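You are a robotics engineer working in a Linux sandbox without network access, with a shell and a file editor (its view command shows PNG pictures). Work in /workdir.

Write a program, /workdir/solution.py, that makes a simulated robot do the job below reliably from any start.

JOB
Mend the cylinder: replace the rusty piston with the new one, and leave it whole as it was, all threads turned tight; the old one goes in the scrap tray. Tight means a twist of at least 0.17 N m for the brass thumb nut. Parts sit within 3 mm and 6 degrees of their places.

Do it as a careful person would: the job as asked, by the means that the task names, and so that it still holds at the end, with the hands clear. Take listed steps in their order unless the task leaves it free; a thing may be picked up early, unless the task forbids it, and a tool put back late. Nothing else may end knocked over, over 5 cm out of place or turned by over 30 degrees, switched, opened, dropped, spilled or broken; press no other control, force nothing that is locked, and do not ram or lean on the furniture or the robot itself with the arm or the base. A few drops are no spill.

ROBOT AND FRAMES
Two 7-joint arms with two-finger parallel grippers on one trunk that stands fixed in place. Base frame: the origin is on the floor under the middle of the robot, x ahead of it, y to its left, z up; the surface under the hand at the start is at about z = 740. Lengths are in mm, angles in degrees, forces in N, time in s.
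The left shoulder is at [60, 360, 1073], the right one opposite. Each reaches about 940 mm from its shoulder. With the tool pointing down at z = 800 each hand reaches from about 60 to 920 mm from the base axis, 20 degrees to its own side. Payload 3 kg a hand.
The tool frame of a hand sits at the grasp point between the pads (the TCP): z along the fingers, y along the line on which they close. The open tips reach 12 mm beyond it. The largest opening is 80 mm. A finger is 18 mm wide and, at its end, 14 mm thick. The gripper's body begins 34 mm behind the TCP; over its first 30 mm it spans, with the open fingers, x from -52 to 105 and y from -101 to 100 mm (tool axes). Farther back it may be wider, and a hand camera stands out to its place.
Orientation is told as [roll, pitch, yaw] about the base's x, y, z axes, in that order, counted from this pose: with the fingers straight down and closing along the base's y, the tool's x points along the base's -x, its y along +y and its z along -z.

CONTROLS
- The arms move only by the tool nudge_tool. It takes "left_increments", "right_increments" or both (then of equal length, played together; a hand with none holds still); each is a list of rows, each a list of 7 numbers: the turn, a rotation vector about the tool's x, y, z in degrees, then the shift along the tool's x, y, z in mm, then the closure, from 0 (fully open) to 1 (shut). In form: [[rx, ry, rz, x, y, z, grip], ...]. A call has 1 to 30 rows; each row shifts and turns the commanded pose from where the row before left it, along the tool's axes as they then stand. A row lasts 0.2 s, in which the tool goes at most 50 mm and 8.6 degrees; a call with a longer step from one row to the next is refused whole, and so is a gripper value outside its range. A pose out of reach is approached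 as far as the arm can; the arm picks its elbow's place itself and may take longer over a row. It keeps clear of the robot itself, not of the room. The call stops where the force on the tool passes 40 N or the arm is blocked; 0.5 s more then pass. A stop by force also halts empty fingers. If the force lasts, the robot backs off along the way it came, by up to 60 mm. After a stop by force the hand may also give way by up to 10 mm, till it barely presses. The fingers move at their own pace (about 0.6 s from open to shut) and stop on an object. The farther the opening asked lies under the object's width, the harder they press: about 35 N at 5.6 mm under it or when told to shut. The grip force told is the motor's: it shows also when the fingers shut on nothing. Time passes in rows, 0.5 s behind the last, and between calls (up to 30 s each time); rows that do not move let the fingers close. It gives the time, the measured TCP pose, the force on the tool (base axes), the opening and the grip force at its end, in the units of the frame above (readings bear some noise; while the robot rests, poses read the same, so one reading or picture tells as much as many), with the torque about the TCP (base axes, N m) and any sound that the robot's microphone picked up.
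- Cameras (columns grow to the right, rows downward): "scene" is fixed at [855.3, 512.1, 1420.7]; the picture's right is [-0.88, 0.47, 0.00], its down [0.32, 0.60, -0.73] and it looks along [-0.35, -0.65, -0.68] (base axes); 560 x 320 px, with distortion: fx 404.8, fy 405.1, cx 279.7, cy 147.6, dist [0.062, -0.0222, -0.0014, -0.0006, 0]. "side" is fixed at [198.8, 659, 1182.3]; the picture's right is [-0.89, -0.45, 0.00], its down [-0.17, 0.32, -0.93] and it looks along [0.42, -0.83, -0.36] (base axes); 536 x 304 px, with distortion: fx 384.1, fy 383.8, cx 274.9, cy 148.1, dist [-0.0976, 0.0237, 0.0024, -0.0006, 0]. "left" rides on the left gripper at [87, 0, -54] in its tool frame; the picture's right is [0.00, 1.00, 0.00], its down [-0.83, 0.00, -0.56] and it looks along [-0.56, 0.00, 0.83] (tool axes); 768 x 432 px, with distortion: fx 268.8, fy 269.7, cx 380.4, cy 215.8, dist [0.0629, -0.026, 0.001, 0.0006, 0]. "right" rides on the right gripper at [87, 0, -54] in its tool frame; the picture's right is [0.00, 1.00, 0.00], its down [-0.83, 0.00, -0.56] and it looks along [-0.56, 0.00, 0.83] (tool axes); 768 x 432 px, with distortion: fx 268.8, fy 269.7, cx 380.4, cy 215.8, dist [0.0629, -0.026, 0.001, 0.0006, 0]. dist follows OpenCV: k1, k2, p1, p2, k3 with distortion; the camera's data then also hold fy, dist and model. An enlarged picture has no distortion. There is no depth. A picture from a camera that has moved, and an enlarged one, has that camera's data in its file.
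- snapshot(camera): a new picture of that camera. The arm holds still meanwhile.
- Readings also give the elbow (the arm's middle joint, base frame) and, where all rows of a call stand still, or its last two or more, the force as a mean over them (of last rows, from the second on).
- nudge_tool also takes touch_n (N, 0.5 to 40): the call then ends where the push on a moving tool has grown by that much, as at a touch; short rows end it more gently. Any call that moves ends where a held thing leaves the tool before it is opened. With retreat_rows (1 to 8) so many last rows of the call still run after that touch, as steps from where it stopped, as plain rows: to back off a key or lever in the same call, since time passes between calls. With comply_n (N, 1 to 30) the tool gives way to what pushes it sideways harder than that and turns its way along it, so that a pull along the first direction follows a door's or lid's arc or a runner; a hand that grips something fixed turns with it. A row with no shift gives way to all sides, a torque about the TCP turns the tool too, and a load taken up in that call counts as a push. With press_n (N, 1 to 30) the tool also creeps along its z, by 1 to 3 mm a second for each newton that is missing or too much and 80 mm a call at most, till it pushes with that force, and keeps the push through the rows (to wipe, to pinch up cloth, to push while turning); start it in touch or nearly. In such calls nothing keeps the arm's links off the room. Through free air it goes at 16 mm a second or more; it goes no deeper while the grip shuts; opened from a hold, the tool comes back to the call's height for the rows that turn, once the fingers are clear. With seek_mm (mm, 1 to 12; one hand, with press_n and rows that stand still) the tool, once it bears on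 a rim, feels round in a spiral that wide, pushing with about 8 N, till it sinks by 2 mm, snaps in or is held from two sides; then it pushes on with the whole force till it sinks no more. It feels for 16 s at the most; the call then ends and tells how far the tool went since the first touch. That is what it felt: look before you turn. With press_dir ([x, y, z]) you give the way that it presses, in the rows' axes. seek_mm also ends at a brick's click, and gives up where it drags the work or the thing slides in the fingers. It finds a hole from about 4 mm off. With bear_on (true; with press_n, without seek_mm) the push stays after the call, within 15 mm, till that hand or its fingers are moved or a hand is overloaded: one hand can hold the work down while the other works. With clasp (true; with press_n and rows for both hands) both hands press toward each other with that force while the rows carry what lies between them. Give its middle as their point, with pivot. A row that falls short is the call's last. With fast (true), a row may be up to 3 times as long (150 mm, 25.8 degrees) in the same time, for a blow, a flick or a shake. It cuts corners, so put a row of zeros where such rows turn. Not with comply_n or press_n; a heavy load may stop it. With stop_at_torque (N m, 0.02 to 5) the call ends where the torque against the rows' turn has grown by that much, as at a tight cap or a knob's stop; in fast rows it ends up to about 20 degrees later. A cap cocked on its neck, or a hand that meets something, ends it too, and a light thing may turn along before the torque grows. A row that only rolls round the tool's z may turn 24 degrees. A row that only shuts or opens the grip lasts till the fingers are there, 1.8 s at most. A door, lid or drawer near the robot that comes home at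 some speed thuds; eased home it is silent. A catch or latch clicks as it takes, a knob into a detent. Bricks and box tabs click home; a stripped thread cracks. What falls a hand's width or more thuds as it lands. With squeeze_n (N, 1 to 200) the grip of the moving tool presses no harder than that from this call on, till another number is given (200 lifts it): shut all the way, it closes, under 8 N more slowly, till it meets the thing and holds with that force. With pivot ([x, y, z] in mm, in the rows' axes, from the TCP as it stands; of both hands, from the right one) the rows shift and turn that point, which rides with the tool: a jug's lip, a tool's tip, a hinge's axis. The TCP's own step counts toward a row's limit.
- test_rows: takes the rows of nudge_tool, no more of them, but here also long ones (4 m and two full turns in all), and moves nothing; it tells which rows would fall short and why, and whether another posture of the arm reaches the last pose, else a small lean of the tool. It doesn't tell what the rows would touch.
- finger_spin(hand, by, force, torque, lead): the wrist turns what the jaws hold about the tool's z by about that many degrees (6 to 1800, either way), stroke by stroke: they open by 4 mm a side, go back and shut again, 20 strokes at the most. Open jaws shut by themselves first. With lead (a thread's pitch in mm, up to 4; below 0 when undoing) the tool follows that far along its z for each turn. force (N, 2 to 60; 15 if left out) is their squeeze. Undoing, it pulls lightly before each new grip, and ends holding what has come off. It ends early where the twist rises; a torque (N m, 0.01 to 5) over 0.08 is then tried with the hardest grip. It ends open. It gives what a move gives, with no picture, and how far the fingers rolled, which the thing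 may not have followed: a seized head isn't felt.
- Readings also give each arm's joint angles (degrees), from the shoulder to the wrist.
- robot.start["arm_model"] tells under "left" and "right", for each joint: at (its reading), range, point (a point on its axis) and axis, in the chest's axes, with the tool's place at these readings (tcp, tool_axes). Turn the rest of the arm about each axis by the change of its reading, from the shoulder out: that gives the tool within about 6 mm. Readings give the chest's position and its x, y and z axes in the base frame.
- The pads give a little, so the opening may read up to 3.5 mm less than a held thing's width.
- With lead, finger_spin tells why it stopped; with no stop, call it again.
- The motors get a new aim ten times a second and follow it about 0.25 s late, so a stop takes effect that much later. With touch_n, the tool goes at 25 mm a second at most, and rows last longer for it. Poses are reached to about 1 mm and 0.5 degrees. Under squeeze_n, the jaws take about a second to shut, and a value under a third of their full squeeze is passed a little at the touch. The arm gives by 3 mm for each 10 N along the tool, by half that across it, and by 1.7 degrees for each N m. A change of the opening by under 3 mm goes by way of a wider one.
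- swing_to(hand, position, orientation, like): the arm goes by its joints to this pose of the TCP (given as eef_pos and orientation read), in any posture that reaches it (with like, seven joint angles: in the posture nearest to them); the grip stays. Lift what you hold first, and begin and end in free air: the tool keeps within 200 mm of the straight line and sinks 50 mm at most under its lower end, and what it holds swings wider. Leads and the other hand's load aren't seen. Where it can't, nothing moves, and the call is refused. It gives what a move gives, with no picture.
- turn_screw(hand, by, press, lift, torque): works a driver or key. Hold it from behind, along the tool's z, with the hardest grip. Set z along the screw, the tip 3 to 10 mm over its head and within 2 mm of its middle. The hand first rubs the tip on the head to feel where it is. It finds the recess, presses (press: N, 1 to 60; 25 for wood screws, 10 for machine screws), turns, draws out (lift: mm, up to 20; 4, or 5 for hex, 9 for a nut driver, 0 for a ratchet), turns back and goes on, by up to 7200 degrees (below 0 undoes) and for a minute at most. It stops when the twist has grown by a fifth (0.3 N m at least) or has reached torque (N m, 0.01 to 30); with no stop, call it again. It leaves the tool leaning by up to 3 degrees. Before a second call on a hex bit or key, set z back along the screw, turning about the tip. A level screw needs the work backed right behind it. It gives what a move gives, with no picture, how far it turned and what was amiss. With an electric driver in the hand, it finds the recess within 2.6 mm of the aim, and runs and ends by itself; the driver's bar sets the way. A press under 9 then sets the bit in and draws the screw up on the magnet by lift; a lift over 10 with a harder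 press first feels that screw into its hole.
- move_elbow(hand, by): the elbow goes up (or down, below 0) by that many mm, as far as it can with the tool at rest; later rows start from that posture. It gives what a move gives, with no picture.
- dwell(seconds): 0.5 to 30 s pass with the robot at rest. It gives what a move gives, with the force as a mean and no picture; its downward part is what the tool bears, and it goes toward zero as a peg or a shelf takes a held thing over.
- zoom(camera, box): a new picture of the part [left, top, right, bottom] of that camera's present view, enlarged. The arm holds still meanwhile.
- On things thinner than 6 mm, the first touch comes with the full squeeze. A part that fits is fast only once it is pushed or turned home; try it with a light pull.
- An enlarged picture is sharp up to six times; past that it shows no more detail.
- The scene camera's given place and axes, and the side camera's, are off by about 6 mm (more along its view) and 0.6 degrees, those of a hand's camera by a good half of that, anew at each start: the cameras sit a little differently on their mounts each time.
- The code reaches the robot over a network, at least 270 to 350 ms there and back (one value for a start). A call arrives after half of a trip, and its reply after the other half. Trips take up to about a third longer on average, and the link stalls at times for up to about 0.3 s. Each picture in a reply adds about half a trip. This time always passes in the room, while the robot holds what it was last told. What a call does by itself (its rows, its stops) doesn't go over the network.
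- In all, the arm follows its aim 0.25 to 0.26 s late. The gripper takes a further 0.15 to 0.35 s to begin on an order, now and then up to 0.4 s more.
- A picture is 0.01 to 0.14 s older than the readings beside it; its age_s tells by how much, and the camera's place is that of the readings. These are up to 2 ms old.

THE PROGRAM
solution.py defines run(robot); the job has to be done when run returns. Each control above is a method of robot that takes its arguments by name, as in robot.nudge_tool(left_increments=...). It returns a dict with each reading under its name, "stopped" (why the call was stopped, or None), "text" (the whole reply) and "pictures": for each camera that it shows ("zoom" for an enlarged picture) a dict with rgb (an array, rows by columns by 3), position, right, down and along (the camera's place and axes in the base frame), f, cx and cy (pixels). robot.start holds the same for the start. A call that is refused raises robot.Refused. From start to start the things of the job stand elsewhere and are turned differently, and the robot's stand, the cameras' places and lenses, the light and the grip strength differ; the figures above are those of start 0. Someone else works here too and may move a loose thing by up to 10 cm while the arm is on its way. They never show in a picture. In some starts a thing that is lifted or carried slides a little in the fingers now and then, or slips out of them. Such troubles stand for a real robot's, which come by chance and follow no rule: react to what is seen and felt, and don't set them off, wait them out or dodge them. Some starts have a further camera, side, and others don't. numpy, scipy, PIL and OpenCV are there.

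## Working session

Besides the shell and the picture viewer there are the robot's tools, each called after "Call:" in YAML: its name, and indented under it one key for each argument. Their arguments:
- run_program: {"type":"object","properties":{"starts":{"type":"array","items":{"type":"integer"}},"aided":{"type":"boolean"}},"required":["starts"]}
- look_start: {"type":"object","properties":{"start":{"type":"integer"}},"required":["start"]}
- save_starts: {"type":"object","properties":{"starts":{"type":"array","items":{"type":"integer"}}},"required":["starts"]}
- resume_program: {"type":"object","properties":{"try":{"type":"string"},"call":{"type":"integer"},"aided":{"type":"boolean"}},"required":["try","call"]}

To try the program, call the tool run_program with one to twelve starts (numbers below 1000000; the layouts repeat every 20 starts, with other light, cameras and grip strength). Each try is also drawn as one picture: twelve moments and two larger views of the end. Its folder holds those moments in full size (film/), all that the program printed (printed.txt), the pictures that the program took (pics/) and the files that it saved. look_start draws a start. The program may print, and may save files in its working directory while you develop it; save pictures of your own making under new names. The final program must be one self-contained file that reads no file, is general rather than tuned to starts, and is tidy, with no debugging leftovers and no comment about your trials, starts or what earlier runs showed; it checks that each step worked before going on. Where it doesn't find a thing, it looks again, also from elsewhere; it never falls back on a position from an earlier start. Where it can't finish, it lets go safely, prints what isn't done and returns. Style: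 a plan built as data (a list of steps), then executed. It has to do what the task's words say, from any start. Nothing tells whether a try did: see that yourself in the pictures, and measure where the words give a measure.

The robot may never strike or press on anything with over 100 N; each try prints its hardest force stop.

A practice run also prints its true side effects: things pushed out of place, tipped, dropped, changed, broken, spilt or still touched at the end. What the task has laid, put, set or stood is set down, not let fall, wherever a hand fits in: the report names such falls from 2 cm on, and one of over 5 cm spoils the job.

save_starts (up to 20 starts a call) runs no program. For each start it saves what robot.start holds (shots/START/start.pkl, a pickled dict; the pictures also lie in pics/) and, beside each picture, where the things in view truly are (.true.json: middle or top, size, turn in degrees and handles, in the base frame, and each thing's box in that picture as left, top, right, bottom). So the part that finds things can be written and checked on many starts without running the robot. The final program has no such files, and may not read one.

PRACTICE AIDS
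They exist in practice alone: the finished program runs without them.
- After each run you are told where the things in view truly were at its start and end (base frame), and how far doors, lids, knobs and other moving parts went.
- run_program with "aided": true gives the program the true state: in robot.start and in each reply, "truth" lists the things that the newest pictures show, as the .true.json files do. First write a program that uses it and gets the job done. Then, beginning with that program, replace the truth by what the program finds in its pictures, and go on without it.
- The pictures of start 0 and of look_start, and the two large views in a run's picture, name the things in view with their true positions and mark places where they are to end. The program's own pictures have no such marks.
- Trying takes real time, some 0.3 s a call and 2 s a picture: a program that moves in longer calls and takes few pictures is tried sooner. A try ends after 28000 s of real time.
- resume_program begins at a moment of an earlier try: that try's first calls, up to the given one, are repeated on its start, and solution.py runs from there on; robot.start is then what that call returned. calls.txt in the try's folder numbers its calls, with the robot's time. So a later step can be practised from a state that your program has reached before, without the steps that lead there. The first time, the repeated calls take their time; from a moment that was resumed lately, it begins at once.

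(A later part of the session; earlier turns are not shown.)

Call:
run_program:
  starts: [340,341,342,343,344,345,346,347,348,349,350,351]

```text
start 340: the program ran to its end; ended at 719 s after 327 calls; force stops 0; side effects: none; picture: runs/045_start340/film.png
truly, at the start (base frame, mm): demonstration cylinder middle [517.0, 32.0, 805.0], turned -100.0 degrees; new piston middle [601.0, 180.0, 799.0], turned 34.0 degrees; cylinder cover middle [517.0, 32.0, 841.0], turned -100.0 degrees; brass thumb nut middle [525.0, 75.0, 855.0], turned -100.0 degrees; brass thumb nut middle [510.0, -12.0, 855.0], turned -100.0 degrees; rusty piston middle [517.0, 32.0, 833.0], turned -100.0 degrees; scrap tray top [628.0, -216.0, 756.0], turned 93.0 degrees; scrap tray middle [628.0, -216.0, 767.0], turned -87.0 degrees; cylinder service board middle [555.0, 30.0, 746.0], turned -87.0 degrees
truly, at the end (base frame, mm): demonstration cylinder middle [518.0, 32.0, 805.0], turned -100.0 degrees; new piston middle [518.0, 31.0, 833.0], turned 35.0 degrees; cylinder cover middle [518.0, 31.0, 841.0], turned -101.0 degrees; brass thumb nut middle [525.0, 75.0, 855.0], turned -108.0 degrees; brass thumb nut middle [510.0, -12.0, 855.0], turned 62.0 degrees; rusty piston middle [627.0, -215.0, 803.0], turned -104.0 degrees; scrap tray top [628.0, -216.0, 756.0], turned 93.0 degrees; yellow light sensor middle [494.0, 718.0, 749.0], turned -15.0 degrees
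The cylinder is mended.

start 341: the program ran to its end; ended at 712 s after 313 calls; force stops 0; side effects: none; picture: runs/045_start341/film.png
truly, at the start (base frame, mm): demonstration cylinder middle [665.0, 10.0, 805.0], turned -65.0 degrees; new piston middle [843.0, 146.0, 799.0], turned -16.0 degrees; cylinder cover middle [665.0, 10.0, 841.0], turned -65.0 degrees; brass thumb nut middle [646.0, 49.0, 855.0], turned -65.0 degrees; brass thumb nut middle [683.0, -30.0, 855.0], turned -65.0 degrees; rusty piston middle [665.0, 10.0, 833.0], turned -65.0 degrees; scrap tray top [757.0, -242.0, 756.0], turned 89.0 degrees; scrap tray middle [757.0, -242.0, 767.0], turned -91.0 degrees; cylinder service board middle [701.0, 9.0, 746.0], turned -91.0 degrees
truly, at the end (base frame, mm): demonstration cylinder middle [664.0, 9.0, 805.0], turned -65.0 degrees; new piston middle [664.0, 9.0, 833.0], turned -16.0 degrees; cylinder cover middle [665.0, 9.0, 841.0], turned -65.0 degrees; brass thumb nut middle [646.0, 49.0, 855.0], turned 43.0 degrees; brass thumb nut middle [683.0, -30.0, 855.0], turned 65.0 degrees; rusty piston middle [755.0, -244.0, 803.0], turned -77.0 degrees; scrap tray top [757.0, -242.0, 756.0], turned 89.0 degrees
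The cylinder is mended.

start 342: the program ran to its end; ended at 756 s after 330 calls; force stops 0; side effects: none; picture: runs/045_start342/film.png
truly, at the start (base frame, mm): demonstration cylinder middle [650.0, 0.0, 805.0], turned -123.0 degrees; new piston middle [678.0, 280.0, 799.0], turned -33.0 degrees; cylinder cover middle [650.0, 0.0, 841.0], turned -123.0 degrees; brass thumb nut middle [674.0, 37.0, 855.0], turned -123.0 degrees; brass thumb nut middle [626.0, -37.0, 855.0], turned -123.0 degrees; rusty piston middle [650.0, 0.0, 833.0], turned -123.0 degrees; scrap tray top [713.0, -235.0, 756.0], turned 91.0 degrees; scrap tray middle [713.0, -235.0, 767.0], turned -89.0 degrees; cylinder service board middle [649.0, 14.0, 746.0], turned -89.0 degrees
truly, at the end (base frame, mm): demonstration cylinder middle [650.0, 0.0, 805.0], turned -123.0 degrees; new piston middle [650.0, 0.0, 833.0], turned -64.0 degrees; cylinder cover middle [650.0, 0.0, 841.0], turned -123.0 degrees; brass thumb nut middle [674.0, 37.0, 855.0], turned -13.0 degrees; brass thumb nut middle [626.0, -37.0, 855.0], turned -10.0 degrees; rusty piston middle [713.0, -234.0, 803.0], turned -120.0 degrees; scrap tray top [713.0, -235.0, 756.0], turned 91.0 degrees
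The cylinder is mended.

start 343: the program ran to its end; ended at 704 s after 320 calls; force stops 0; side effects: none; picture: runs/045_start343/film.png
truly, at the start (base frame, mm): demonstration cylinder middle [488.0, 65.0, 805.0], turned -89.0 degrees; new piston middle [607.0, 26.0, 799.0], turned 174.0 degrees; cylinder cover middle [488.0, 65.0, 841.0], turned -89.0 degrees; brass thumb nut middle [487.0, 109.0, 855.0], turned -89.0 degrees; brass thumb nut middle [488.0, 21.0, 855.0], turned -89.0 degrees; rusty piston middle [488.0, 65.0, 833.0], turned -89.0 degrees; scrap tray top [565.0, -270.0, 756.0], turned 91.0 degrees; scrap tray middle [565.0, -270.0, 767.0], turned -89.0 degrees; cylinder service board middle [499.0, -22.0, 746.0], turned -89.0 degrees; cylinder leaflet middle [817.0, 206.0, 873.0], turned -90.0 degrees
truly, at the end (base frame, mm): demonstration cylinder middle [488.0, 65.0, 805.0], turned -89.0 degrees; new piston middle [488.0, 64.0, 833.0], turned 174.0 degrees; cylinder cover middle [488.0, 65.0, 841.0], turned -89.0 degrees; brass thumb nut middle [487.0, 109.0, 855.0], turned 17.0 degrees; brass thumb nut middle [488.0, 21.0, 855.0], turned 8.0 degrees; rusty piston middle [565.0, -263.0, 803.0], turned -89.0 degrees; scrap tray top [565.0, -270.0, 756.0], turned 91.0 degrees
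The cylinder is mended.

start 344: the program ran to its end; ended at 767 s after 350 calls; force stops 0; side effects: none; picture: runs/045_start344/film.png
truly, at the start (base frame, mm): demonstration cylinder middle [495.0, -128.0, 805.0], turned -100.0 degrees; new piston middle [625.0, -89.0, 799.0], turned -173.0 degrees; cylinder cover middle [495.0, -128.0, 841.0], turned -100.0 degrees; brass thumb nut middle [503.0, -85.0, 855.0], turned -100.0 degrees; brass thumb nut middle [487.0, -171.0, 855.0], turned -100.0 degrees; rusty piston middle [495.0, -128.0, 833.0], turned -100.0 degrees; scrap tray top [547.0, -334.0, 756.0], turned 90.0 degrees; cylinder service board middle [486.0, -84.0, 746.0], turned -90.0 degrees; scrap tray middle [547.0, -334.0, 767.0], turned -90.0 degrees; cylinder leaflet middle [824.0, -84.0, 873.0], turned -75.0 degrees
truly, at the end (base frame, mm): demonstration cylinder middle [495.0, -128.0, 805.0], turned -100.0 degrees; new piston middle [495.0, -129.0, 833.0], turned -173.0 degrees; cylinder cover middle [495.0, -128.0, 841.0], turned -100.0 degrees; brass thumb nut middle [503.0, -85.0, 855.0], turned 2.0 degrees; brass thumb nut middle [487.0, -171.0, 855.0], turned 47.0 degrees; rusty piston middle [545.0, -333.0, 803.0], turned -105.0 degrees; scrap tray top [547.0, -334.0, 756.0], turned 90.0 degrees; yellow light sensor middle [444.0, 668.0, 749.0], turned -15.0 degrees; scrap tray middle [547.0, -334.0, 767.0], turned -90.0 degrees
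Setback while trying to fit the cover: the cover slipped out of the fingers.
The cylinder is mended.

start 345: the program ran to its end; ended at 746 s after 328 calls; force stops 0; side effects: none; picture: runs/045_start345/film.png
truly, at the start (base frame, mm): demonstration cylinder middle [545.0, 12.0, 805.0], turned -59.0 degrees; new piston middle [702.0, -30.0, 799.0], turned 45.0 degrees; cylinder cover middle [545.0, 12.0, 841.0], turned -59.0 degrees; brass thumb nut middle [522.0, 50.0, 855.0], turned -59.0 degrees; brass thumb nut middle [567.0, -26.0, 855.0], turned -59.0 degrees; rusty piston middle [545.0, 12.0, 833.0], turned -59.0 degrees; scrap tray top [622.0, -273.0, 756.0], turned 91.0 degrees; scrap tray middle [622.0, -273.0, 767.0], turned -89.0 degrees; cylinder service board middle [556.0, -24.0, 746.0], turned -89.0 degrees; cylinder leaflet middle [886.0, -31.0, 873.0], turned -88.0 degrees
truly, at the end (base frame, mm): demonstration cylinder middle [544.0, 12.0, 805.0], turned -59.0 degrees; new piston middle [544.0, 11.0, 833.0], turned 45.0 degrees; cylinder cover middle [544.0, 11.0, 841.0], turned -59.0 degrees; brass thumb nut middle [521.0, 50.0, 855.0], turned 7.0 degrees; brass thumb nut middle [567.0, -26.0, 855.0], turned 0.0 degrees; rusty piston middle [622.0, -270.0, 803.0], turned -60.0 degrees; scrap tray top [622.0, -273.0, 756.0], turned 91.0 degrees
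The cylinder is mended.

start 346: the program ran to its end; ended at 747 s after 350 calls; force stops 0; side effects: none; picture: runs/045_start346/film.png
truly, at the start (base frame, mm): demonstration cylinder middle [541.0, 241.0, 805.0], turned -99.0 degrees; new piston middle [598.0, 387.0, 799.0], turned -10.0 degrees; cylinder cover middle [541.0, 241.0, 841.0], turned -99.0 degrees; brass thumb nut middle [548.0, 284.0, 855.0], turned -99.0 degrees; brass thumb nut middle [534.0, 197.0, 855.0], turned -99.0 degrees; rusty piston middle [541.0, 241.0, 833.0], turned -99.0 degrees; scrap tray top [565.0, -82.0, 756.0], turned 92.0 degrees; scrap tray middle [565.0, -82.0, 767.0], turned -88.0 degrees; cylinder leaflet middle [813.0, 35.0, 873.0], turned -91.0 degrees; cylinder service board middle [495.0, 165.0, 746.0], turned -88.0 degrees
truly, at the end (base frame, mm): demonstration cylinder middle [541.0, 241.0, 805.0], turned -100.0 degrees; new piston middle [541.0, 241.0, 833.0], turned -29.0 degrees; cylinder cover middle [541.0, 240.0, 841.0], turned -99.0 degrees; brass thumb nut middle [548.0, 284.0, 855.0], turned 1.0 degrees; brass thumb nut middle [534.0, 197.0, 855.0], turned -7.0 degrees; rusty piston middle [564.0, -81.0, 803.0], turned -104.0 degrees; scrap tray top [565.0, -82.0, 756.0], turned 92.0 degrees
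Setback while trying to fit the new piston: the new piston slipped out of the fingers.
The cylinder is mended.

start 347: the program ran to its end; ended at 791 s after 345 calls; force stops 0; side effects: none; picture: runs/045_start347/film.png
truly, at the start (base frame, mm): demonstration cylinder middle [549.0, 111.0, 805.0], turned -137.0 degrees; new piston middle [742.0, 181.0, 799.0], turned -107.0 degrees; cylinder cover middle [549.0, 111.0, 841.0], turned -137.0 degrees; brass thumb nut middle [582.0, 141.0, 855.0], turned -137.0 degrees; brass thumb nut middle [517.0, 81.0, 855.0], turned -137.0 degrees; rusty piston middle [549.0, 111.0, 833.0], turned -137.0 degrees; scrap tray top [649.0, -158.0, 756.0], turned 91.0 degrees; scrap tray middle [649.0, -158.0, 767.0], turned -89.0 degrees; cylinder service board middle [586.0, 91.0, 746.0], turned -89.0 degrees
truly, at the end (base frame, mm): demonstration cylinder middle [550.0, 111.0, 805.0], turned -137.0 degrees; new piston middle [550.0, 112.0, 833.0], turned -137.0 degrees; cylinder cover middle [550.0, 111.0, 841.0], turned -137.0 degrees; brass thumb nut middle [582.0, 141.0, 855.0], turned 79.0 degrees; brass thumb nut middle [518.0, 81.0, 855.0], turned -13.0 degrees; rusty piston middle [648.0, -158.0, 803.0], turned -149.0 degrees; scrap tray top [649.0, -158.0, 756.0], turned 91.0 degrees
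The cylinder is mended.

start 348: the program ran to its end; ended at 784 s after 369 calls; force stops 0; side effects: none; picture: runs/045_start348/film.png
truly, at the start (base frame, mm): demonstration cylinder middle [701.0, 59.0, 805.0], turned -89.0 degrees; new piston middle [636.0, 357.0, 799.0], turned -27.0 degrees; cylinder cover middle [701.0, 59.0, 841.0], turned -89.0 degrees; brass thumb nut middle [700.0, 103.0, 855.0], turned -89.0 degrees; brass thumb nut middle [701.0, 15.0, 855.0], turned -89.0 degrees; rusty piston middle [701.0, 59.0, 833.0], turned -89.0 degrees; scrap tray top [723.0, -118.0, 756.0], turned 92.0 degrees; scrap tray middle [723.0, -118.0, 767.0], turned -88.0 degrees; cylinder service board middle [655.0, 130.0, 746.0], turned -88.0 degrees
truly, at the end (base frame, mm): demonstration cylinder middle [701.0, 59.0, 805.0], turned -90.0 degrees; new piston middle [702.0, 59.0, 833.0], turned -28.0 degrees; cylinder cover middle [702.0, 59.0, 841.0], turned -90.0 degrees; brass thumb nut middle [701.0, 103.0, 855.0], turned 21.0 degrees; brass thumb nut middle [702.0, 15.0, 855.0], turned 28.0 degrees; rusty piston middle [722.0, -118.0, 803.0], turned -90.0 degrees; scrap tray top [724.0, -118.0, 756.0], turned 92.0 degrees
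Setback while trying to fit the new piston: the new piston slipped out of the fingers.
The cylinder is mended.

start 349: the program ran to its end; ended at 728 s after 315 calls; force stops 0; side effects: none; picture: runs/045_start349/film.png
truly, at the start (base frame, mm): demonstration cylinder middle [461.0, -138.0, 805.0], turned -85.0 degrees; new piston middle [602.0, 4.0, 799.0], turned -50.0 degrees; cylinder cover middle [461.0, -138.0, 841.0], turned -85.0 degrees; brass thumb nut middle [457.0, -94.0, 855.0], turned -85.0 degrees; brass thumb nut middle [465.0, -182.0, 855.0], turned -85.0 degrees; rusty piston middle [461.0, -138.0, 833.0], turned -85.0 degrees; scrap tray top [558.0, -344.0, 756.0], turned 92.0 degrees; scrap tray middle [558.0, -344.0, 767.0], turned -88.0 degrees; cylinder leaflet middle [843.0, -48.0, 873.0], turned -86.0 degrees; cylinder service board middle [490.0, -96.0, 746.0], turned -88.0 degrees
truly, at the end (base frame, mm): demonstration cylinder middle [461.0, -138.0, 805.0], turned -85.0 degrees; new piston middle [461.0, -138.0, 833.0], turned -49.0 degrees; cylinder cover middle [461.0, -139.0, 841.0], turned -85.0 degrees; brass thumb nut middle [457.0, -94.0, 855.0], turned 51.0 degrees; brass thumb nut middle [465.0, -182.0, 855.0], turned 22.0 degrees; rusty piston middle [556.0, -344.0, 803.0], turned -89.0 degrees; scrap tray top [558.0, -344.0, 756.0], turned 92.0 degrees; yellow light sensor middle [444.0, 668.0, 749.0], turned -15.0 degrees; scrap tray middle [558.0, -344.0, 767.0], turned -88.0 degrees
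The cylinder is mended.

start 350: the program ran to its end; ended at 731 s after 343 calls; force stops 0; side effects: none; picture: runs/045_start350/film.png
truly, at the start (base frame, mm): demonstration cylinder middle [528.0, -7.0, 805.0], turned -123.0 degrees; new piston middle [524.0, 248.0, 799.0], turned -93.0 degrees; cylinder cover middle [528.0, -7.0, 841.0], turned -123.0 degrees; brass thumb nut middle [552.0, 29.0, 855.0], turned -123.0 degrees; brass thumb nut middle [504.0, -44.0, 855.0], turned -123.0 degrees; rusty piston middle [528.0, -7.0, 833.0], turned -123.0 degrees; scrap tray top [569.0, -296.0, 756.0], turned 92.0 degrees; scrap tray middle [569.0, -296.0, 767.0], turned -88.0 degrees; cylinder service board middle [500.0, -48.0, 746.0], turned -88.0 degrees
truly, at the end (base frame, mm): demonstration cylinder middle [528.0, -7.0, 805.0], turned -123.0 degrees; new piston middle [528.0, -7.0, 833.0], turned -93.0 degrees; cylinder cover middle [528.0, -7.0, 841.0], turned -124.0 degrees; brass thumb nut middle [552.0, 30.0, 855.0], turned -86.0 degrees; brass thumb nut middle [504.0, -44.0, 855.0], turned -17.0 degrees; rusty piston middle [566.0, -295.0, 803.0], turned -134.0 degrees; scrap tray top [569.0, -296.0, 756.0], turned 92.0 degrees; scrap tray middle [569.0, -296.0, 767.0], turned -88.0 degrees
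The cylinder is mended.

start 351: the program ran to its end; ended at 845 s after 371 calls; force stops 0; side effects: none; picture: runs/045_start351/film.png
truly, at the start (base frame, mm): demonstration cylinder middle [669.0, 157.0, 805.0], turned -139.0 degrees; new piston middle [677.0, 300.0, 799.0], turned -17.0 degrees; cylinder cover middle [669.0, 157.0, 841.0], turned -139.0 degrees; brass thumb nut middle [702.0, 186.0, 855.0], turned -139.0 degrees; brass thumb nut middle [635.0, 128.0, 855.0], turned -139.0 degrees; rusty piston middle [669.0, 157.0, 833.0], turned -139.0 degrees; scrap tray top [711.0, -70.0, 756.0], turned 89.0 degrees; scrap tray middle [711.0, -70.0, 767.0], turned -91.0 degrees; cylinder service board middle [654.0, 181.0, 746.0], turned -91.0 degrees
truly, at the end (base frame, mm): demonstration cylinder middle [669.0, 157.0, 805.0], turned -139.0 degrees; new piston middle [669.0, 157.0, 833.0], turned -17.0 degrees; cylinder cover middle [669.0, 157.0, 841.0], turned -139.0 degrees; brass thumb nut middle [702.0, 186.0, 855.0], turned -39.0 degrees; brass thumb nut middle [636.0, 129.0, 855.0], turned 6.0 degrees; rusty piston middle [711.0, -69.0, 803.0], turned -136.0 degrees; scrap tray top [712.0, -70.0, 756.0], turned 89.0 degrees
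Setback while trying to put the rusty piston in the tray: the rusty piston slipped out of the fingers.
The cylinder is mended.
```

```bash
cd /workdir; md5sum solution.py
```

```text
e37a2d12103fd44c58a4313183cf2ce4  solution.py
```

Call:
run_program:
  starts: [352,353,354,355,356,357,358,359,361,375,379,395]

```text
start 352: the program ran to its end; ended at 766 s after 355 calls; force stops 0; side effects: none; picture: runs/046_start352/film.png
truly, at the start (base frame, mm): demonstration cylinder middle [682.0, 80.0, 805.0], turned -88.0 degrees; new piston middle [631.0, 253.0, 799.0], turned -146.0 degrees; cylinder cover middle [682.0, 80.0, 841.0], turned -88.0 degrees; brass thumb nut middle [680.0, 124.0, 855.0], turned -88.0 degrees; brass thumb nut middle [683.0, 36.0, 855.0], turned -88.0 degrees; rusty piston middle [682.0, 80.0, 833.0], turned -88.0 degrees; scrap tray top [724.0, -125.0, 756.0], turned 91.0 degrees; scrap tray middle [724.0, -125.0, 767.0], turned -89.0 degrees; cylinder service board middle [657.0, 123.0, 746.0], turned -89.0 degrees; cylinder leaflet middle [981.0, -6.0, 873.0], turned -85.0 degrees
truly, at the end (base frame, mm): demonstration cylinder middle [682.0, 80.0, 805.0], turned -88.0 degrees; new piston middle [682.0, 80.0, 833.0], turned -137.0 degrees; cylinder cover middle [682.0, 80.0, 841.0], turned -88.0 degrees; brass thumb nut middle [680.0, 124.0, 855.0], turned 36.0 degrees; brass thumb nut middle [684.0, 36.0, 855.0], turned 13.0 degrees; rusty piston middle [722.0, -123.0, 803.0], turned -89.0 degrees; scrap tray top [724.0, -125.0, 756.0], turned 91.0 degrees
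Setback while trying to fit the new piston: the new piston slipped out of the fingers.
The cylinder is mended.

start 353: the program ran to its end; ended at 777 s after 340 calls; force stops 0; side effects: none; picture: runs/046_start353/film.png
truly, at the start (base frame, mm): demonstration cylinder middle [552.0, 22.0, 805.0], turned -90.0 degrees; new piston middle [656.0, -114.0, 799.0], turned 105.0 degrees; cylinder cover middle [552.0, 22.0, 841.0], turned -90.0 degrees; brass thumb nut middle [552.0, 66.0, 855.0], turned -90.0 degrees; brass thumb nut middle [552.0, -22.0, 855.0], turned -90.0 degrees; rusty piston middle [552.0, 22.0, 833.0], turned -90.0 degrees; scrap tray top [682.0, -292.0, 756.0], turned 54.0 degrees; scrap tray middle [682.0, -292.0, 767.0], turned -126.0 degrees; cylinder service board middle [591.0, -157.0, 746.0], turned -88.0 degrees
truly, at the end (base frame, mm): demonstration cylinder middle [551.0, 22.0, 805.0], turned -89.0 degrees; new piston middle [551.0, 22.0, 833.0], turned 105.0 degrees; cylinder cover middle [551.0, 22.0, 841.0], turned -90.0 degrees; brass thumb nut middle [550.0, 66.0, 855.0], turned 13.0 degrees; brass thumb nut middle [552.0, -22.0, 855.0], turned 17.0 degrees; rusty piston middle [682.0, -291.0, 803.0], turned -96.0 degrees; scrap tray top [682.0, -292.0, 756.0], turned 54.0 degrees; yellow light sensor middle [544.0, 618.0, 749.0], turned -15.0 degrees
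The cylinder is mended.

start 354: the program ran to its end; ended at 756 s after 351 calls; force stops 0; side effects: none; picture: runs/046_start354/film.png
truly, at the start (base frame, mm): demonstration cylinder middle [610.0, 3.0, 805.0], turned -96.0 degrees; new piston middle [742.0, 115.0, 799.0], turned -80.0 degrees; cylinder cover middle [610.0, 3.0, 841.0], turned -96.0 degrees; brass thumb nut middle [615.0, 47.0, 855.0], turned -96.0 degrees; brass thumb nut middle [605.0, -41.0, 855.0], turned -96.0 degrees; rusty piston middle [610.0, 3.0, 833.0], turned -96.0 degrees; scrap tray top [639.0, -260.0, 756.0], turned 89.0 degrees; scrap tray middle [639.0, -260.0, 767.0], turned -91.0 degrees; cylinder service board middle [585.0, -8.0, 746.0], turned -91.0 degrees
truly, at the end (base frame, mm): demonstration cylinder middle [610.0, 3.0, 805.0], turned -96.0 degrees; new piston middle [610.0, 3.0, 833.0], turned -79.0 degrees; cylinder cover middle [610.0, 3.0, 841.0], turned -96.0 degrees; brass thumb nut middle [615.0, 47.0, 855.0], turned -16.0 degrees; brass thumb nut middle [606.0, -41.0, 855.0], turned -6.0 degrees; rusty piston middle [638.0, -258.0, 803.0], turned -107.0 degrees; scrap tray top [639.0, -260.0, 756.0], turned 89.0 degrees
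The cylinder is mended.

start 355: the program ran to its end; ended at 848 s after 381 calls; force stops 0; side effects: none; picture: runs/046_start355/film.png
truly, at the start (base frame, mm): demonstration cylinder middle [529.0, 38.0, 805.0], turned -79.0 degrees; new piston middle [751.0, 163.0, 778.0], turned 22.0 degrees; cylinder cover middle [529.0, 38.0, 841.0], turned -79.0 degrees; brass thumb nut middle [520.0, 82.0, 855.0], turned -79.0 degrees; brass thumb nut middle [537.0, -5.0, 855.0], turned -79.0 degrees; rusty piston middle [529.0, 38.0, 833.0], turned -79.0 degrees; scrap tray top [588.0, -235.0, 756.0], turned 88.0 degrees; scrap tray middle [588.0, -235.0, 767.0], turned -92.0 degrees; cylinder leaflet middle [872.0, 98.0, 873.0], turned -81.0 degrees; cylinder service board middle [535.0, 16.0, 746.0], turned -92.0 degrees
truly, at the end (base frame, mm): demonstration cylinder middle [528.0, 39.0, 805.0], turned -79.0 degrees; new piston middle [528.0, 39.0, 833.0], turned -90.0 degrees; cylinder cover middle [528.0, 39.0, 841.0], turned -78.0 degrees; brass thumb nut middle [520.0, 82.0, 855.0], turned 33.0 degrees; brass thumb nut middle [537.0, -4.0, 855.0], turned 9.0 degrees; rusty piston middle [587.0, -236.0, 803.0], turned -77.0 degrees; scrap tray top [588.0, -235.0, 756.0], turned 88.0 degrees; yellow light sensor middle [494.0, 668.0, 749.0], turned -15.0 degrees
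Setback while trying to fit the new piston: the new piston is not as it was last seen.
Setback while trying to fit the new piston: the new piston is not as it was last seen.
The cylinder is mended.

start 356: the program ran to its end; ended at 727 s after 324 calls; force stops 0; side effects: none; picture: runs/046_start356/film.png
truly, at the start (base frame, mm): demonstration cylinder middle [619.0, 4.0, 805.0], turned -91.0 degrees; new piston middle [556.0, 162.0, 799.0], turned -71.0 degrees; cylinder cover middle [619.0, 4.0, 841.0], turned -91.0 degrees; brass thumb nut middle [620.0, 48.0, 855.0], turned -91.0 degrees; brass thumb nut middle [618.0, -40.0, 855.0], turned -91.0 degrees; rusty piston middle [619.0, 4.0, 833.0], turned -91.0 degrees; scrap tray top [665.0, -254.0, 756.0], turned 92.0 degrees; scrap tray middle [665.0, -254.0, 767.0], turned -88.0 degrees; cylinder leaflet middle [882.0, 7.0, 873.0], turned -90.0 degrees; cylinder service board middle [598.0, -6.0, 746.0], turned -88.0 degrees
truly, at the end (base frame, mm): demonstration cylinder middle [619.0, 4.0, 805.0], turned -91.0 degrees; new piston middle [619.0, 4.0, 833.0], turned -67.0 degrees; cylinder cover middle [618.0, 5.0, 841.0], turned -92.0 degrees; brass thumb nut middle [620.0, 48.0, 855.0], turned 16.0 degrees; brass thumb nut middle [618.0, -40.0, 855.0], turned -1.0 degrees; rusty piston middle [667.0, -254.0, 803.0], turned -90.0 degrees; scrap tray top [665.0, -254.0, 756.0], turned 91.0 degrees; yellow light sensor middle [544.0, 619.0, 749.0], turned -15.0 degrees
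The cylinder is mended.

start 357: the program ran to its end; ended at 813 s after 357 calls; force stops 0; side effects: none; picture: runs/046_start357/film.png
truly, at the start (base frame, mm): demonstration cylinder middle [667.0, 206.0, 805.0], turned -47.0 degrees; new piston middle [765.0, 428.0, 799.0], turned 94.0 degrees; cylinder cover middle [667.0, 206.0, 841.0], turned -47.0 degrees; brass thumb nut middle [637.0, 238.0, 855.0], turned -47.0 degrees; brass thumb nut middle [697.0, 173.0, 855.0], turned -47.0 degrees; rusty piston middle [667.0, 206.0, 833.0], turned -47.0 degrees; scrap tray top [721.0, -91.0, 756.0], turned 92.0 degrees; cylinder service board middle [655.0, 157.0, 746.0], turned -88.0 degrees; scrap tray middle [721.0, -91.0, 767.0], turned -88.0 degrees
truly, at the end (base frame, mm): demonstration cylinder middle [667.0, 205.0, 805.0], turned -47.0 degrees; new piston middle [667.0, 205.0, 833.0], turned 81.0 degrees; cylinder cover middle [667.0, 205.0, 841.0], turned -47.0 degrees; brass thumb nut middle [637.0, 237.0, 855.0], turned 77.0 degrees; brass thumb nut middle [697.0, 173.0, 855.0], turned 109.0 degrees; rusty piston middle [722.0, -91.0, 803.0], turned -45.0 degrees; scrap tray top [721.0, -91.0, 756.0], turned 92.0 degrees
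Setback while trying to fit the new piston: the new piston does not sit in the fingers as it should.
The cylinder is mended.

start 358: the program ran to its end; ended at 835 s after 362 calls; force stops 0; side effects: none; picture: runs/046_start358/film.png
truly, at the start (base frame, mm): demonstration cylinder middle [645.0, -144.0, 805.0], turned -79.0 degrees; new piston middle [753.0, 36.0, 799.0], turned -77.0 degrees; cylinder cover middle [645.0, -144.0, 841.0], turned -79.0 degrees; brass thumb nut middle [637.0, -100.0, 855.0], turned -79.0 degrees; brass thumb nut middle [654.0, -187.0, 855.0], turned -79.0 degrees; rusty piston middle [645.0, -144.0, 833.0], turned -79.0 degrees; scrap tray top [646.0, -338.0, 756.0], turned 89.0 degrees; scrap tray middle [646.0, -338.0, 767.0], turned -91.0 degrees; cylinder service board middle [591.0, -87.0, 746.0], turned -91.0 degrees
truly, at the end (base frame, mm): demonstration cylinder middle [644.0, -144.0, 805.0], turned -79.0 degrees; new piston middle [644.0, -144.0, 833.0], turned -78.0 degrees; cylinder cover middle [644.0, -144.0, 841.0], turned -79.0 degrees; brass thumb nut middle [636.0, -101.0, 855.0], turned -20.0 degrees; brass thumb nut middle [653.0, -187.0, 855.0], turned -23.0 degrees; rusty piston middle [644.0, -338.0, 803.0], turned -76.0 degrees; scrap tray top [646.0, -338.0, 756.0], turned 89.0 degrees; yellow light sensor middle [544.0, 619.0, 749.0], turned -15.0 degrees
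Setback while trying to screw on the second nut: the second nut is not as it was last seen.
The cylinder is mended.

start 359: the program ran to its end; ended at 888 s after 399 calls; force stops 0; side effects: none; picture: runs/046_start359/film.png
truly, at the start (base frame, mm): demonstration cylinder middle [514.0, -139.0, 805.0], turned -112.0 degrees; new piston middle [753.0, -40.0, 778.0], turned -121.0 degrees; cylinder cover middle [514.0, -139.0, 841.0], turned -112.0 degrees; brass thumb nut middle [531.0, -98.0, 855.0], turned -112.0 degrees; brass thumb nut middle [498.0, -180.0, 855.0], turned -112.0 degrees; rusty piston middle [514.0, -139.0, 833.0], turned -112.0 degrees; scrap tray top [603.0, -332.0, 756.0], turned 92.0 degrees; scrap tray middle [603.0, -332.0, 767.0], turned -88.0 degrees; cylinder service board middle [535.0, -84.0, 746.0], turned -88.0 degrees; cylinder leaflet middle [875.0, -131.0, 873.0], turned -84.0 degrees
truly, at the end (base frame, mm): demonstration cylinder middle [514.0, -139.0, 805.0], turned -112.0 degrees; new piston middle [514.0, -140.0, 833.0], turned -65.0 degrees; cylinder cover middle [514.0, -140.0, 841.0], turned -112.0 degrees; brass thumb nut middle [530.0, -98.0, 855.0], turned -18.0 degrees; brass thumb nut middle [497.0, -180.0, 855.0], turned -1.0 degrees; rusty piston middle [600.0, -332.0, 803.0], turned -119.0 degrees; scrap tray top [603.0, -332.0, 756.0], turned 92.0 degrees; yellow light sensor middle [494.0, 618.0, 749.0], turned -15.0 degrees; scrap tray middle [603.0, -332.0, 767.0], turned -88.0 degrees
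Setback while trying to fit the new piston: the new piston slipped out of the fingers.
Setback while trying to fit the cover: the cover slipped out of the fingers.
The cylinder is mended.

start 361: the program ran to its end; ended at 697 s after 318 calls; force stops 0; side effects: none; picture: runs/046_start361/film.png
truly, at the start (base frame, mm): demonstration cylinder middle [665.0, 10.0, 805.0], turned -65.0 degrees; new piston middle [843.0, 146.0, 799.0], turned -16.0 degrees; cylinder cover middle [665.0, 10.0, 841.0], turned -65.0 degrees; brass thumb nut middle [646.0, 49.0, 855.0], turned -65.0 degrees; brass thumb nut middle [683.0, -30.0, 855.0], turned -65.0 degrees; rusty piston middle [665.0, 10.0, 833.0], turned -65.0 degrees; scrap tray top [757.0, -242.0, 756.0], turned 89.0 degrees; scrap tray middle [757.0, -242.0, 767.0], turned -91.0 degrees; cylinder service board middle [701.0, 9.0, 746.0], turned -91.0 degrees
truly, at the end (base frame, mm): demonstration cylinder middle [664.0, 10.0, 805.0], turned -65.0 degrees; new piston middle [664.0, 11.0, 833.0], turned -17.0 degrees; cylinder cover middle [663.0, 10.0, 841.0], turned -65.0 degrees; brass thumb nut middle [645.0, 50.0, 855.0], turned 61.0 degrees; brass thumb nut middle [683.0, -30.0, 855.0], turned 66.0 degrees; rusty piston middle [758.0, -243.0, 803.0], turned -77.0 degrees; scrap tray top [757.0, -242.0, 756.0], turned 89.0 degrees
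The cylinder is mended.

start 375: the program ran to its end; ended at 894 s after 407 calls; force stops 0; side effects: none; picture: runs/046_start375/film.png
truly, at the start (base frame, mm): demonstration cylinder middle [528.0, 39.0, 805.0], turned -79.0 degrees; new piston middle [751.0, 164.0, 778.0], turned 22.0 degrees; cylinder cover middle [528.0, 39.0, 841.0], turned -79.0 degrees; brass thumb nut middle [520.0, 82.0, 855.0], turned -79.0 degrees; brass thumb nut middle [537.0, -4.0, 855.0], turned -79.0 degrees; rusty piston middle [528.0, 39.0, 833.0], turned -79.0 degrees; scrap tray top [588.0, -235.0, 756.0], turned 88.0 degrees; scrap tray middle [588.0, -235.0, 767.0], turned -92.0 degrees; cylinder service board middle [535.0, 17.0, 746.0], turned -92.0 degrees; cylinder leaflet middle [872.0, 99.0, 873.0], turned -81.0 degrees
truly, at the end (base frame, mm): demonstration cylinder middle [528.0, 39.0, 805.0], turned -78.0 degrees; new piston middle [528.0, 39.0, 833.0], turned -76.0 degrees; cylinder cover middle [529.0, 39.0, 841.0], turned -78.0 degrees; brass thumb nut middle [519.0, 82.0, 855.0], turned 180.0 degrees; brass thumb nut middle [537.0, -4.0, 855.0], turned -7.0 degrees; rusty piston middle [587.0, -231.0, 803.0], turned -78.0 degrees; scrap tray top [588.0, -235.0, 756.0], turned 88.0 degrees; yellow light sensor middle [494.0, 669.0, 749.0], turned -15.0 degrees
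Setback while trying to take off the first nut: the first nut slipped out of the fingers.
Setback while trying to take off the second nut: the second nut slipped out of the fingers.
The cylinder is mended.

start 379: the program ran to its end; ended at 825 s after 372 calls; force stops 0; side effects: none; picture: runs/046_start379/film.png
truly, at the start (base frame, mm): demonstration cylinder middle [514.0, -139.0, 805.0], turned -112.0 degrees; new piston middle [753.0, -40.0, 778.0], turned -121.0 degrees; cylinder cover middle [514.0, -139.0, 841.0], turned -112.0 degrees; brass thumb nut middle [531.0, -98.0, 855.0], turned -112.0 degrees; brass thumb nut middle [498.0, -179.0, 855.0], turned -112.0 degrees; rusty piston middle [514.0, -139.0, 833.0], turned -112.0 degrees; scrap tray top [603.0, -332.0, 756.0], turned 92.0 degrees; scrap tray middle [603.0, -332.0, 767.0], turned -88.0 degrees; cylinder service board middle [535.0, -84.0, 746.0], turned -88.0 degrees
truly, at the end (base frame, mm): demonstration cylinder middle [514.0, -138.0, 805.0], turned -112.0 degrees; new piston middle [514.0, -138.0, 833.0], turned -72.0 degrees; cylinder cover middle [514.0, -138.0, 841.0], turned -113.0 degrees; brass thumb nut middle [531.0, -98.0, 855.0], turned -2.0 degrees; brass thumb nut middle [498.0, -179.0, 855.0], turned 19.0 degrees; rusty piston middle [600.0, -332.0, 803.0], turned -118.0 degrees; scrap tray top [603.0, -332.0, 756.0], turned 92.0 degrees; yellow light sensor middle [494.0, 619.0, 749.0], turned -15.0 degrees
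The cylinder is mended.

start 395: the program ran to its end; ended at 860 s after 395 calls; force stops 0; side effects: none; picture: runs/046_start395/film.png
truly, at the start (base frame, mm): demonstration cylinder middle [529.0, 38.0, 805.0], turned -79.0 degrees; new piston middle [751.0, 163.0, 778.0], turned 22.0 degrees; cylinder cover middle [529.0, 38.0, 841.0], turned -79.0 degrees; brass thumb nut middle [520.0, 82.0, 855.0], turned -79.0 degrees; brass thumb nut middle [537.0, -5.0, 855.0], turned -79.0 degrees; rusty piston middle [529.0, 38.0, 833.0], turned -79.0 degrees; scrap tray top [588.0, -235.0, 756.0], turned 88.0 degrees; scrap tray middle [588.0, -235.0, 767.0], turned -92.0 degrees; cylinder service board middle [535.0, 16.0, 746.0], turned -92.0 degrees; cylinder leaflet middle [872.0, 98.0, 873.0], turned -81.0 degrees
truly, at the end (base frame, mm): demonstration cylinder middle [528.0, 39.0, 805.0], turned -78.0 degrees; new piston middle [528.0, 38.0, 833.0], turned -91.0 degrees; cylinder cover middle [528.0, 38.0, 841.0], turned -78.0 degrees; brass thumb nut middle [519.0, 82.0, 855.0], turned 33.0 degrees; brass thumb nut middle [537.0, -4.0, 855.0], turned 9.0 degrees; rusty piston middle [587.0, -233.0, 803.0], turned -78.0 degrees; scrap tray top [588.0, -235.0, 756.0], turned 88.0 degrees; yellow light sensor middle [494.0, 668.0, 749.0], turned -15.0 degrees
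Setback while trying to fit the new piston: the new piston is not as it was last seen.
Setback while trying to fit the new piston: the new piston is not as it was last seen.
The cylinder is mended.
```

```bash
cd /workdir; ls runs/046_start355 | head; ls runs/046_start355/pics | wc -l; sed -n '150,200p' runs/046_start355/calls.txt | cut -c1-120; cat mont.py | head -30; grep -h "fit_outline: blue n1" runs/0*_start{15,35,55,75,115,135,155,175,295,315,335}/log.txt 2>/dev/null | grep -v "tilt 0.0" | cut -c1-130
```

```text
calls.txt
film
film.png
pics
printed.txt
solution.py
190
150 352.4 s zoom
151 354.7 s nudge_tool
152 355.1 s zoom
153 357.9 s nudge_tool
154 358.2 s snapshot
155 364.9 s nudge_tool
156 366.3 s nudge_tool
157 371.1 s nudge_tool
158 371.5 s zoom
159 373.9 s nudge_tool
160 376.5 s nudge_tool
161 376.8 s snapshot
162 379.5 s nudge_tool
163 379.8 s snapshot
164 383.0 s nudge_tool
165 383.3 s snapshot
166 386.7 s nudge_tool
167 387.1 s zoom
168 389.5 s nudge_tool
169 389.8 s zoom
170 392.6 s nudge_tool
171 392.9 s zoom
172 400.5 s nudge_tool
173 400.8 s zoom
174 403.2 s nudge_tool
175 405.9 s nudge_tool
176 406.2 s snapshot
177 408.9 s nudge_tool
178 409.3 s snapshot
179 412.5 s nudge_tool
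180 412.8 s snapshot
181 416.2 s nudge_tool
182 416.6 s zoom
183 419.0 s nudge_tool
184 419.3 s zoom
185 422.2 s nudge_tool
186 422.6 s zoom
187 430.4 s nudge_tool
188 430.8 s zoom
189 433.4 s nudge_tool
190 434.9 s nudge_tool
191 435.9 s nudge_tool
192 437.8 s nudge_tool
193 439.3 s nudge_tool
194 445.1 s nudge_tool
195 446.1 s nudge_tool
196 450.5 s nudge_tool
197 453.9 s nudge_tool
198 455.8 s nudge_tool
199 457.9 s nudge_tool
200 459.3 s nudge_tool
import sys
from PIL import Image
def mont(files,out,cols=2,W=None):
    ims=[Image.open(f).convert('RGB') if isinstance(f,str) else f for f in files]
    W=W or max(i.width for i in ims)
    ims=[i.resize((W,int(i.height*W/i.width)),Image.LANCZOS) for i in ims]
    H=max(i.height for i in ims)
    M=Image.new('RGB',(W*cols,H*((len(ims)+cols-1)//cols)))
    for k,i in enumerate(ims): M.paste(i,(k%cols*W,k//cols*H))
    M.save(out)
if __name__=='__main__':
    mont(sys.argv[4:],sys.argv[1],int(sys.argv[2]),int(sys.argv[3]))
     fit_outline: blue n1 [709.99 169.26 756.83] yaw -9.10 tilt 63.8 miss 0.52 d [-0.17 -0.78  0.  ] 
     fit_outline: blue n1 [710.15 170.32 757.31] yaw -9.76 tilt 59.5 miss 1.25 d [-0.57 -0.4   0.  ] 
     fit_outline: blue n1 [ 457.94 -120.08  771.86] yaw 26.48 tilt 89.8 miss 0.17 d [0.01 0.35 0.  ] 
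     fit_outline: blue n1 [ 440.12 -132.96  762.17] yaw -74.77 tilt 0.3 miss 0.12 d [-0.62  0.47  0.6 ] 
     fit_outline: blue n1 [526.54  39.29 898.02] yaw -33.61 tilt 0.4 miss 0.12 d [ 0.3  -0.1  -0.33] 
     fit_outline: blue n1 [708.53 169.26 757.46] yaw -9.47 tilt 63.7 miss 0.59 d [-0.28  0.26  0.  ] 
     fit_outline: blue n1 [617.36 -91.01 761.67] yaw 119.95 tilt 0.1 miss 0.12 d [-0.06  0.06  0.21] 
     fit_outline: blue n1 [528.93  38.86 898.77] yaw 116.39 tilt 0.7 miss 0.19 d [-0.43  0.75 -0.75] 
     fit_outline: blue n1 [709.21 171.08 757.65] yaw -8.46 tilt 59.8 miss 1.04 d [-1.37  0.06  0.  ] 
     fit_outline: blue n1 [619.61 -89.99 761.41] yaw 119.57 tilt 0.3 miss 0.15 d [0.17 0.29 0.41] 
     fit_outline: blue n1 [529.9   38.75 898.52] yaw 116.36 tilt 0.2 miss 0.19 d [-0.31  0.38 -0.36] 
     fit_outline: blue n1 [709.54 169.15 756.32] yaw -8.58 tilt 67.7 miss 0.62 d [ 0.07 -0.64  0.  ] 
     fit_outline: blue n1 [619.17 -91.31 761.83] yaw 119.99 tilt 0.2 miss 0.14 d [ 0.26 -0.33  0.31] 
     fit_outline: blue n1 [528.21  39.25 828.68] yaw 116.02 tilt 0.3 miss 0.12 d [-0.38  0.61 -0.44] 
     fit_outline: blue n1 [710.2  170.59 757.64] yaw -10.04 tilt 61.0 miss 1.46 d [ 0.12 -0.64  0.  ] 
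     fit_outline: blue n1 [709.76 170.63 757.34] yaw -9.66 tilt 60.0 miss 1.38 d [-0.5  -0.41  0.  ] 
     fit_outline: blue n1 [709.64 171.75 757.05] yaw -10.67 tilt 60.2 miss 1.12 d [ 0.24 -0.19  0.  ] 
     fit_outline: blue n1 [620.52 -91.27 761.44] yaw 116.69 tilt 0.3 miss 0.15 d [-0.13  0.11  0.16] 
     fit_outline: blue n1 [529.48  40.4  898.7 ] yaw 116.71 tilt 0.9 miss 0.20 d [-0.41  0.79 -0.72] 
     fit_outline: blue n1 [527.81  39.45 828.54] yaw 116.22 tilt 0.3 miss 0.13 d [-0.34  0.89 -0.66] 
     fit_outline: blue n1 [707.4  170.89 758.68] yaw -9.73 tilt 65.4 miss 1.36 d [-1.34  1.12  0.  ] 
     fit_outline: blue n1 [630.1  195.82 774.87] yaw -58.60 tilt 101.7 miss 0.19 d [-0.16 -0.01  0.  ] 
     fit_outline: blue n1 [495.06 126.11 789.28] yaw -17.48 tilt 101.8 miss 0.63 d [0.35 1.14 0.  ] 
     fit_outline: blue n1 [ 620.85 -101.41  761.09] yaw 41.78 tilt 0.3 miss 0.11 d [-0.6  -0.1   0.29] 
     fit_outline: blue n1 [528.52  38.24 895.45] yaw 56.53 tilt 0.2 miss 0.15 d [ 0.37  0.45 -0.48] 
     fit_outline: blue n1 [708.74 171.55 757.84] yaw -9.02 tilt 60.8 miss 1.27 d [-1.67 -0.3   0.  ] 
     fit_outline: blue n1 [706.76 172.76 758.21] yaw -10.18 tilt 65.1 miss 1.15 d [-1.26  1.28  0.  ] 
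     fit_outline: blue n1 [480.7  208.33 761.26] yaw 116.48 tilt 0.6 miss 0.11 d [-0.    0.43  0.33] 
     fit_outline: blue n1 [482.1  207.88 761.35] yaw 56.40 tilt 0.2 miss 0.11 d [ 0.13 -0.21  0.08] 
     fit_outline: blue n1 [529.01  38.91 900.39] yaw 55.97 tilt 0.4 miss 0.14 d [ 0.23  0.48 -0.36] 
     fit_outline: blue n1 [709.64 169.82 756.36] yaw -8.92 tilt 64.5 miss 0.61 d [ 0.56 -0.68  0.  ] 
     fit_outline: blue n1 [645.54 -82.69 774.4 ] yaw -148.94 tilt 99.8 miss 0.24 d [-0.29 -0.1   0.  ] 
     fit_outline: blue n1 [619.15 -90.51 760.03] yaw 86.43 tilt 0.3 miss 0.12 d [-0.43  0.32  0.44] 
     fit_outline: blue n1 [525.75  40.6  900.92] yaw 86.73 tilt 1.0 miss 0.22 d [-0.    0.9  -0.69] 
```

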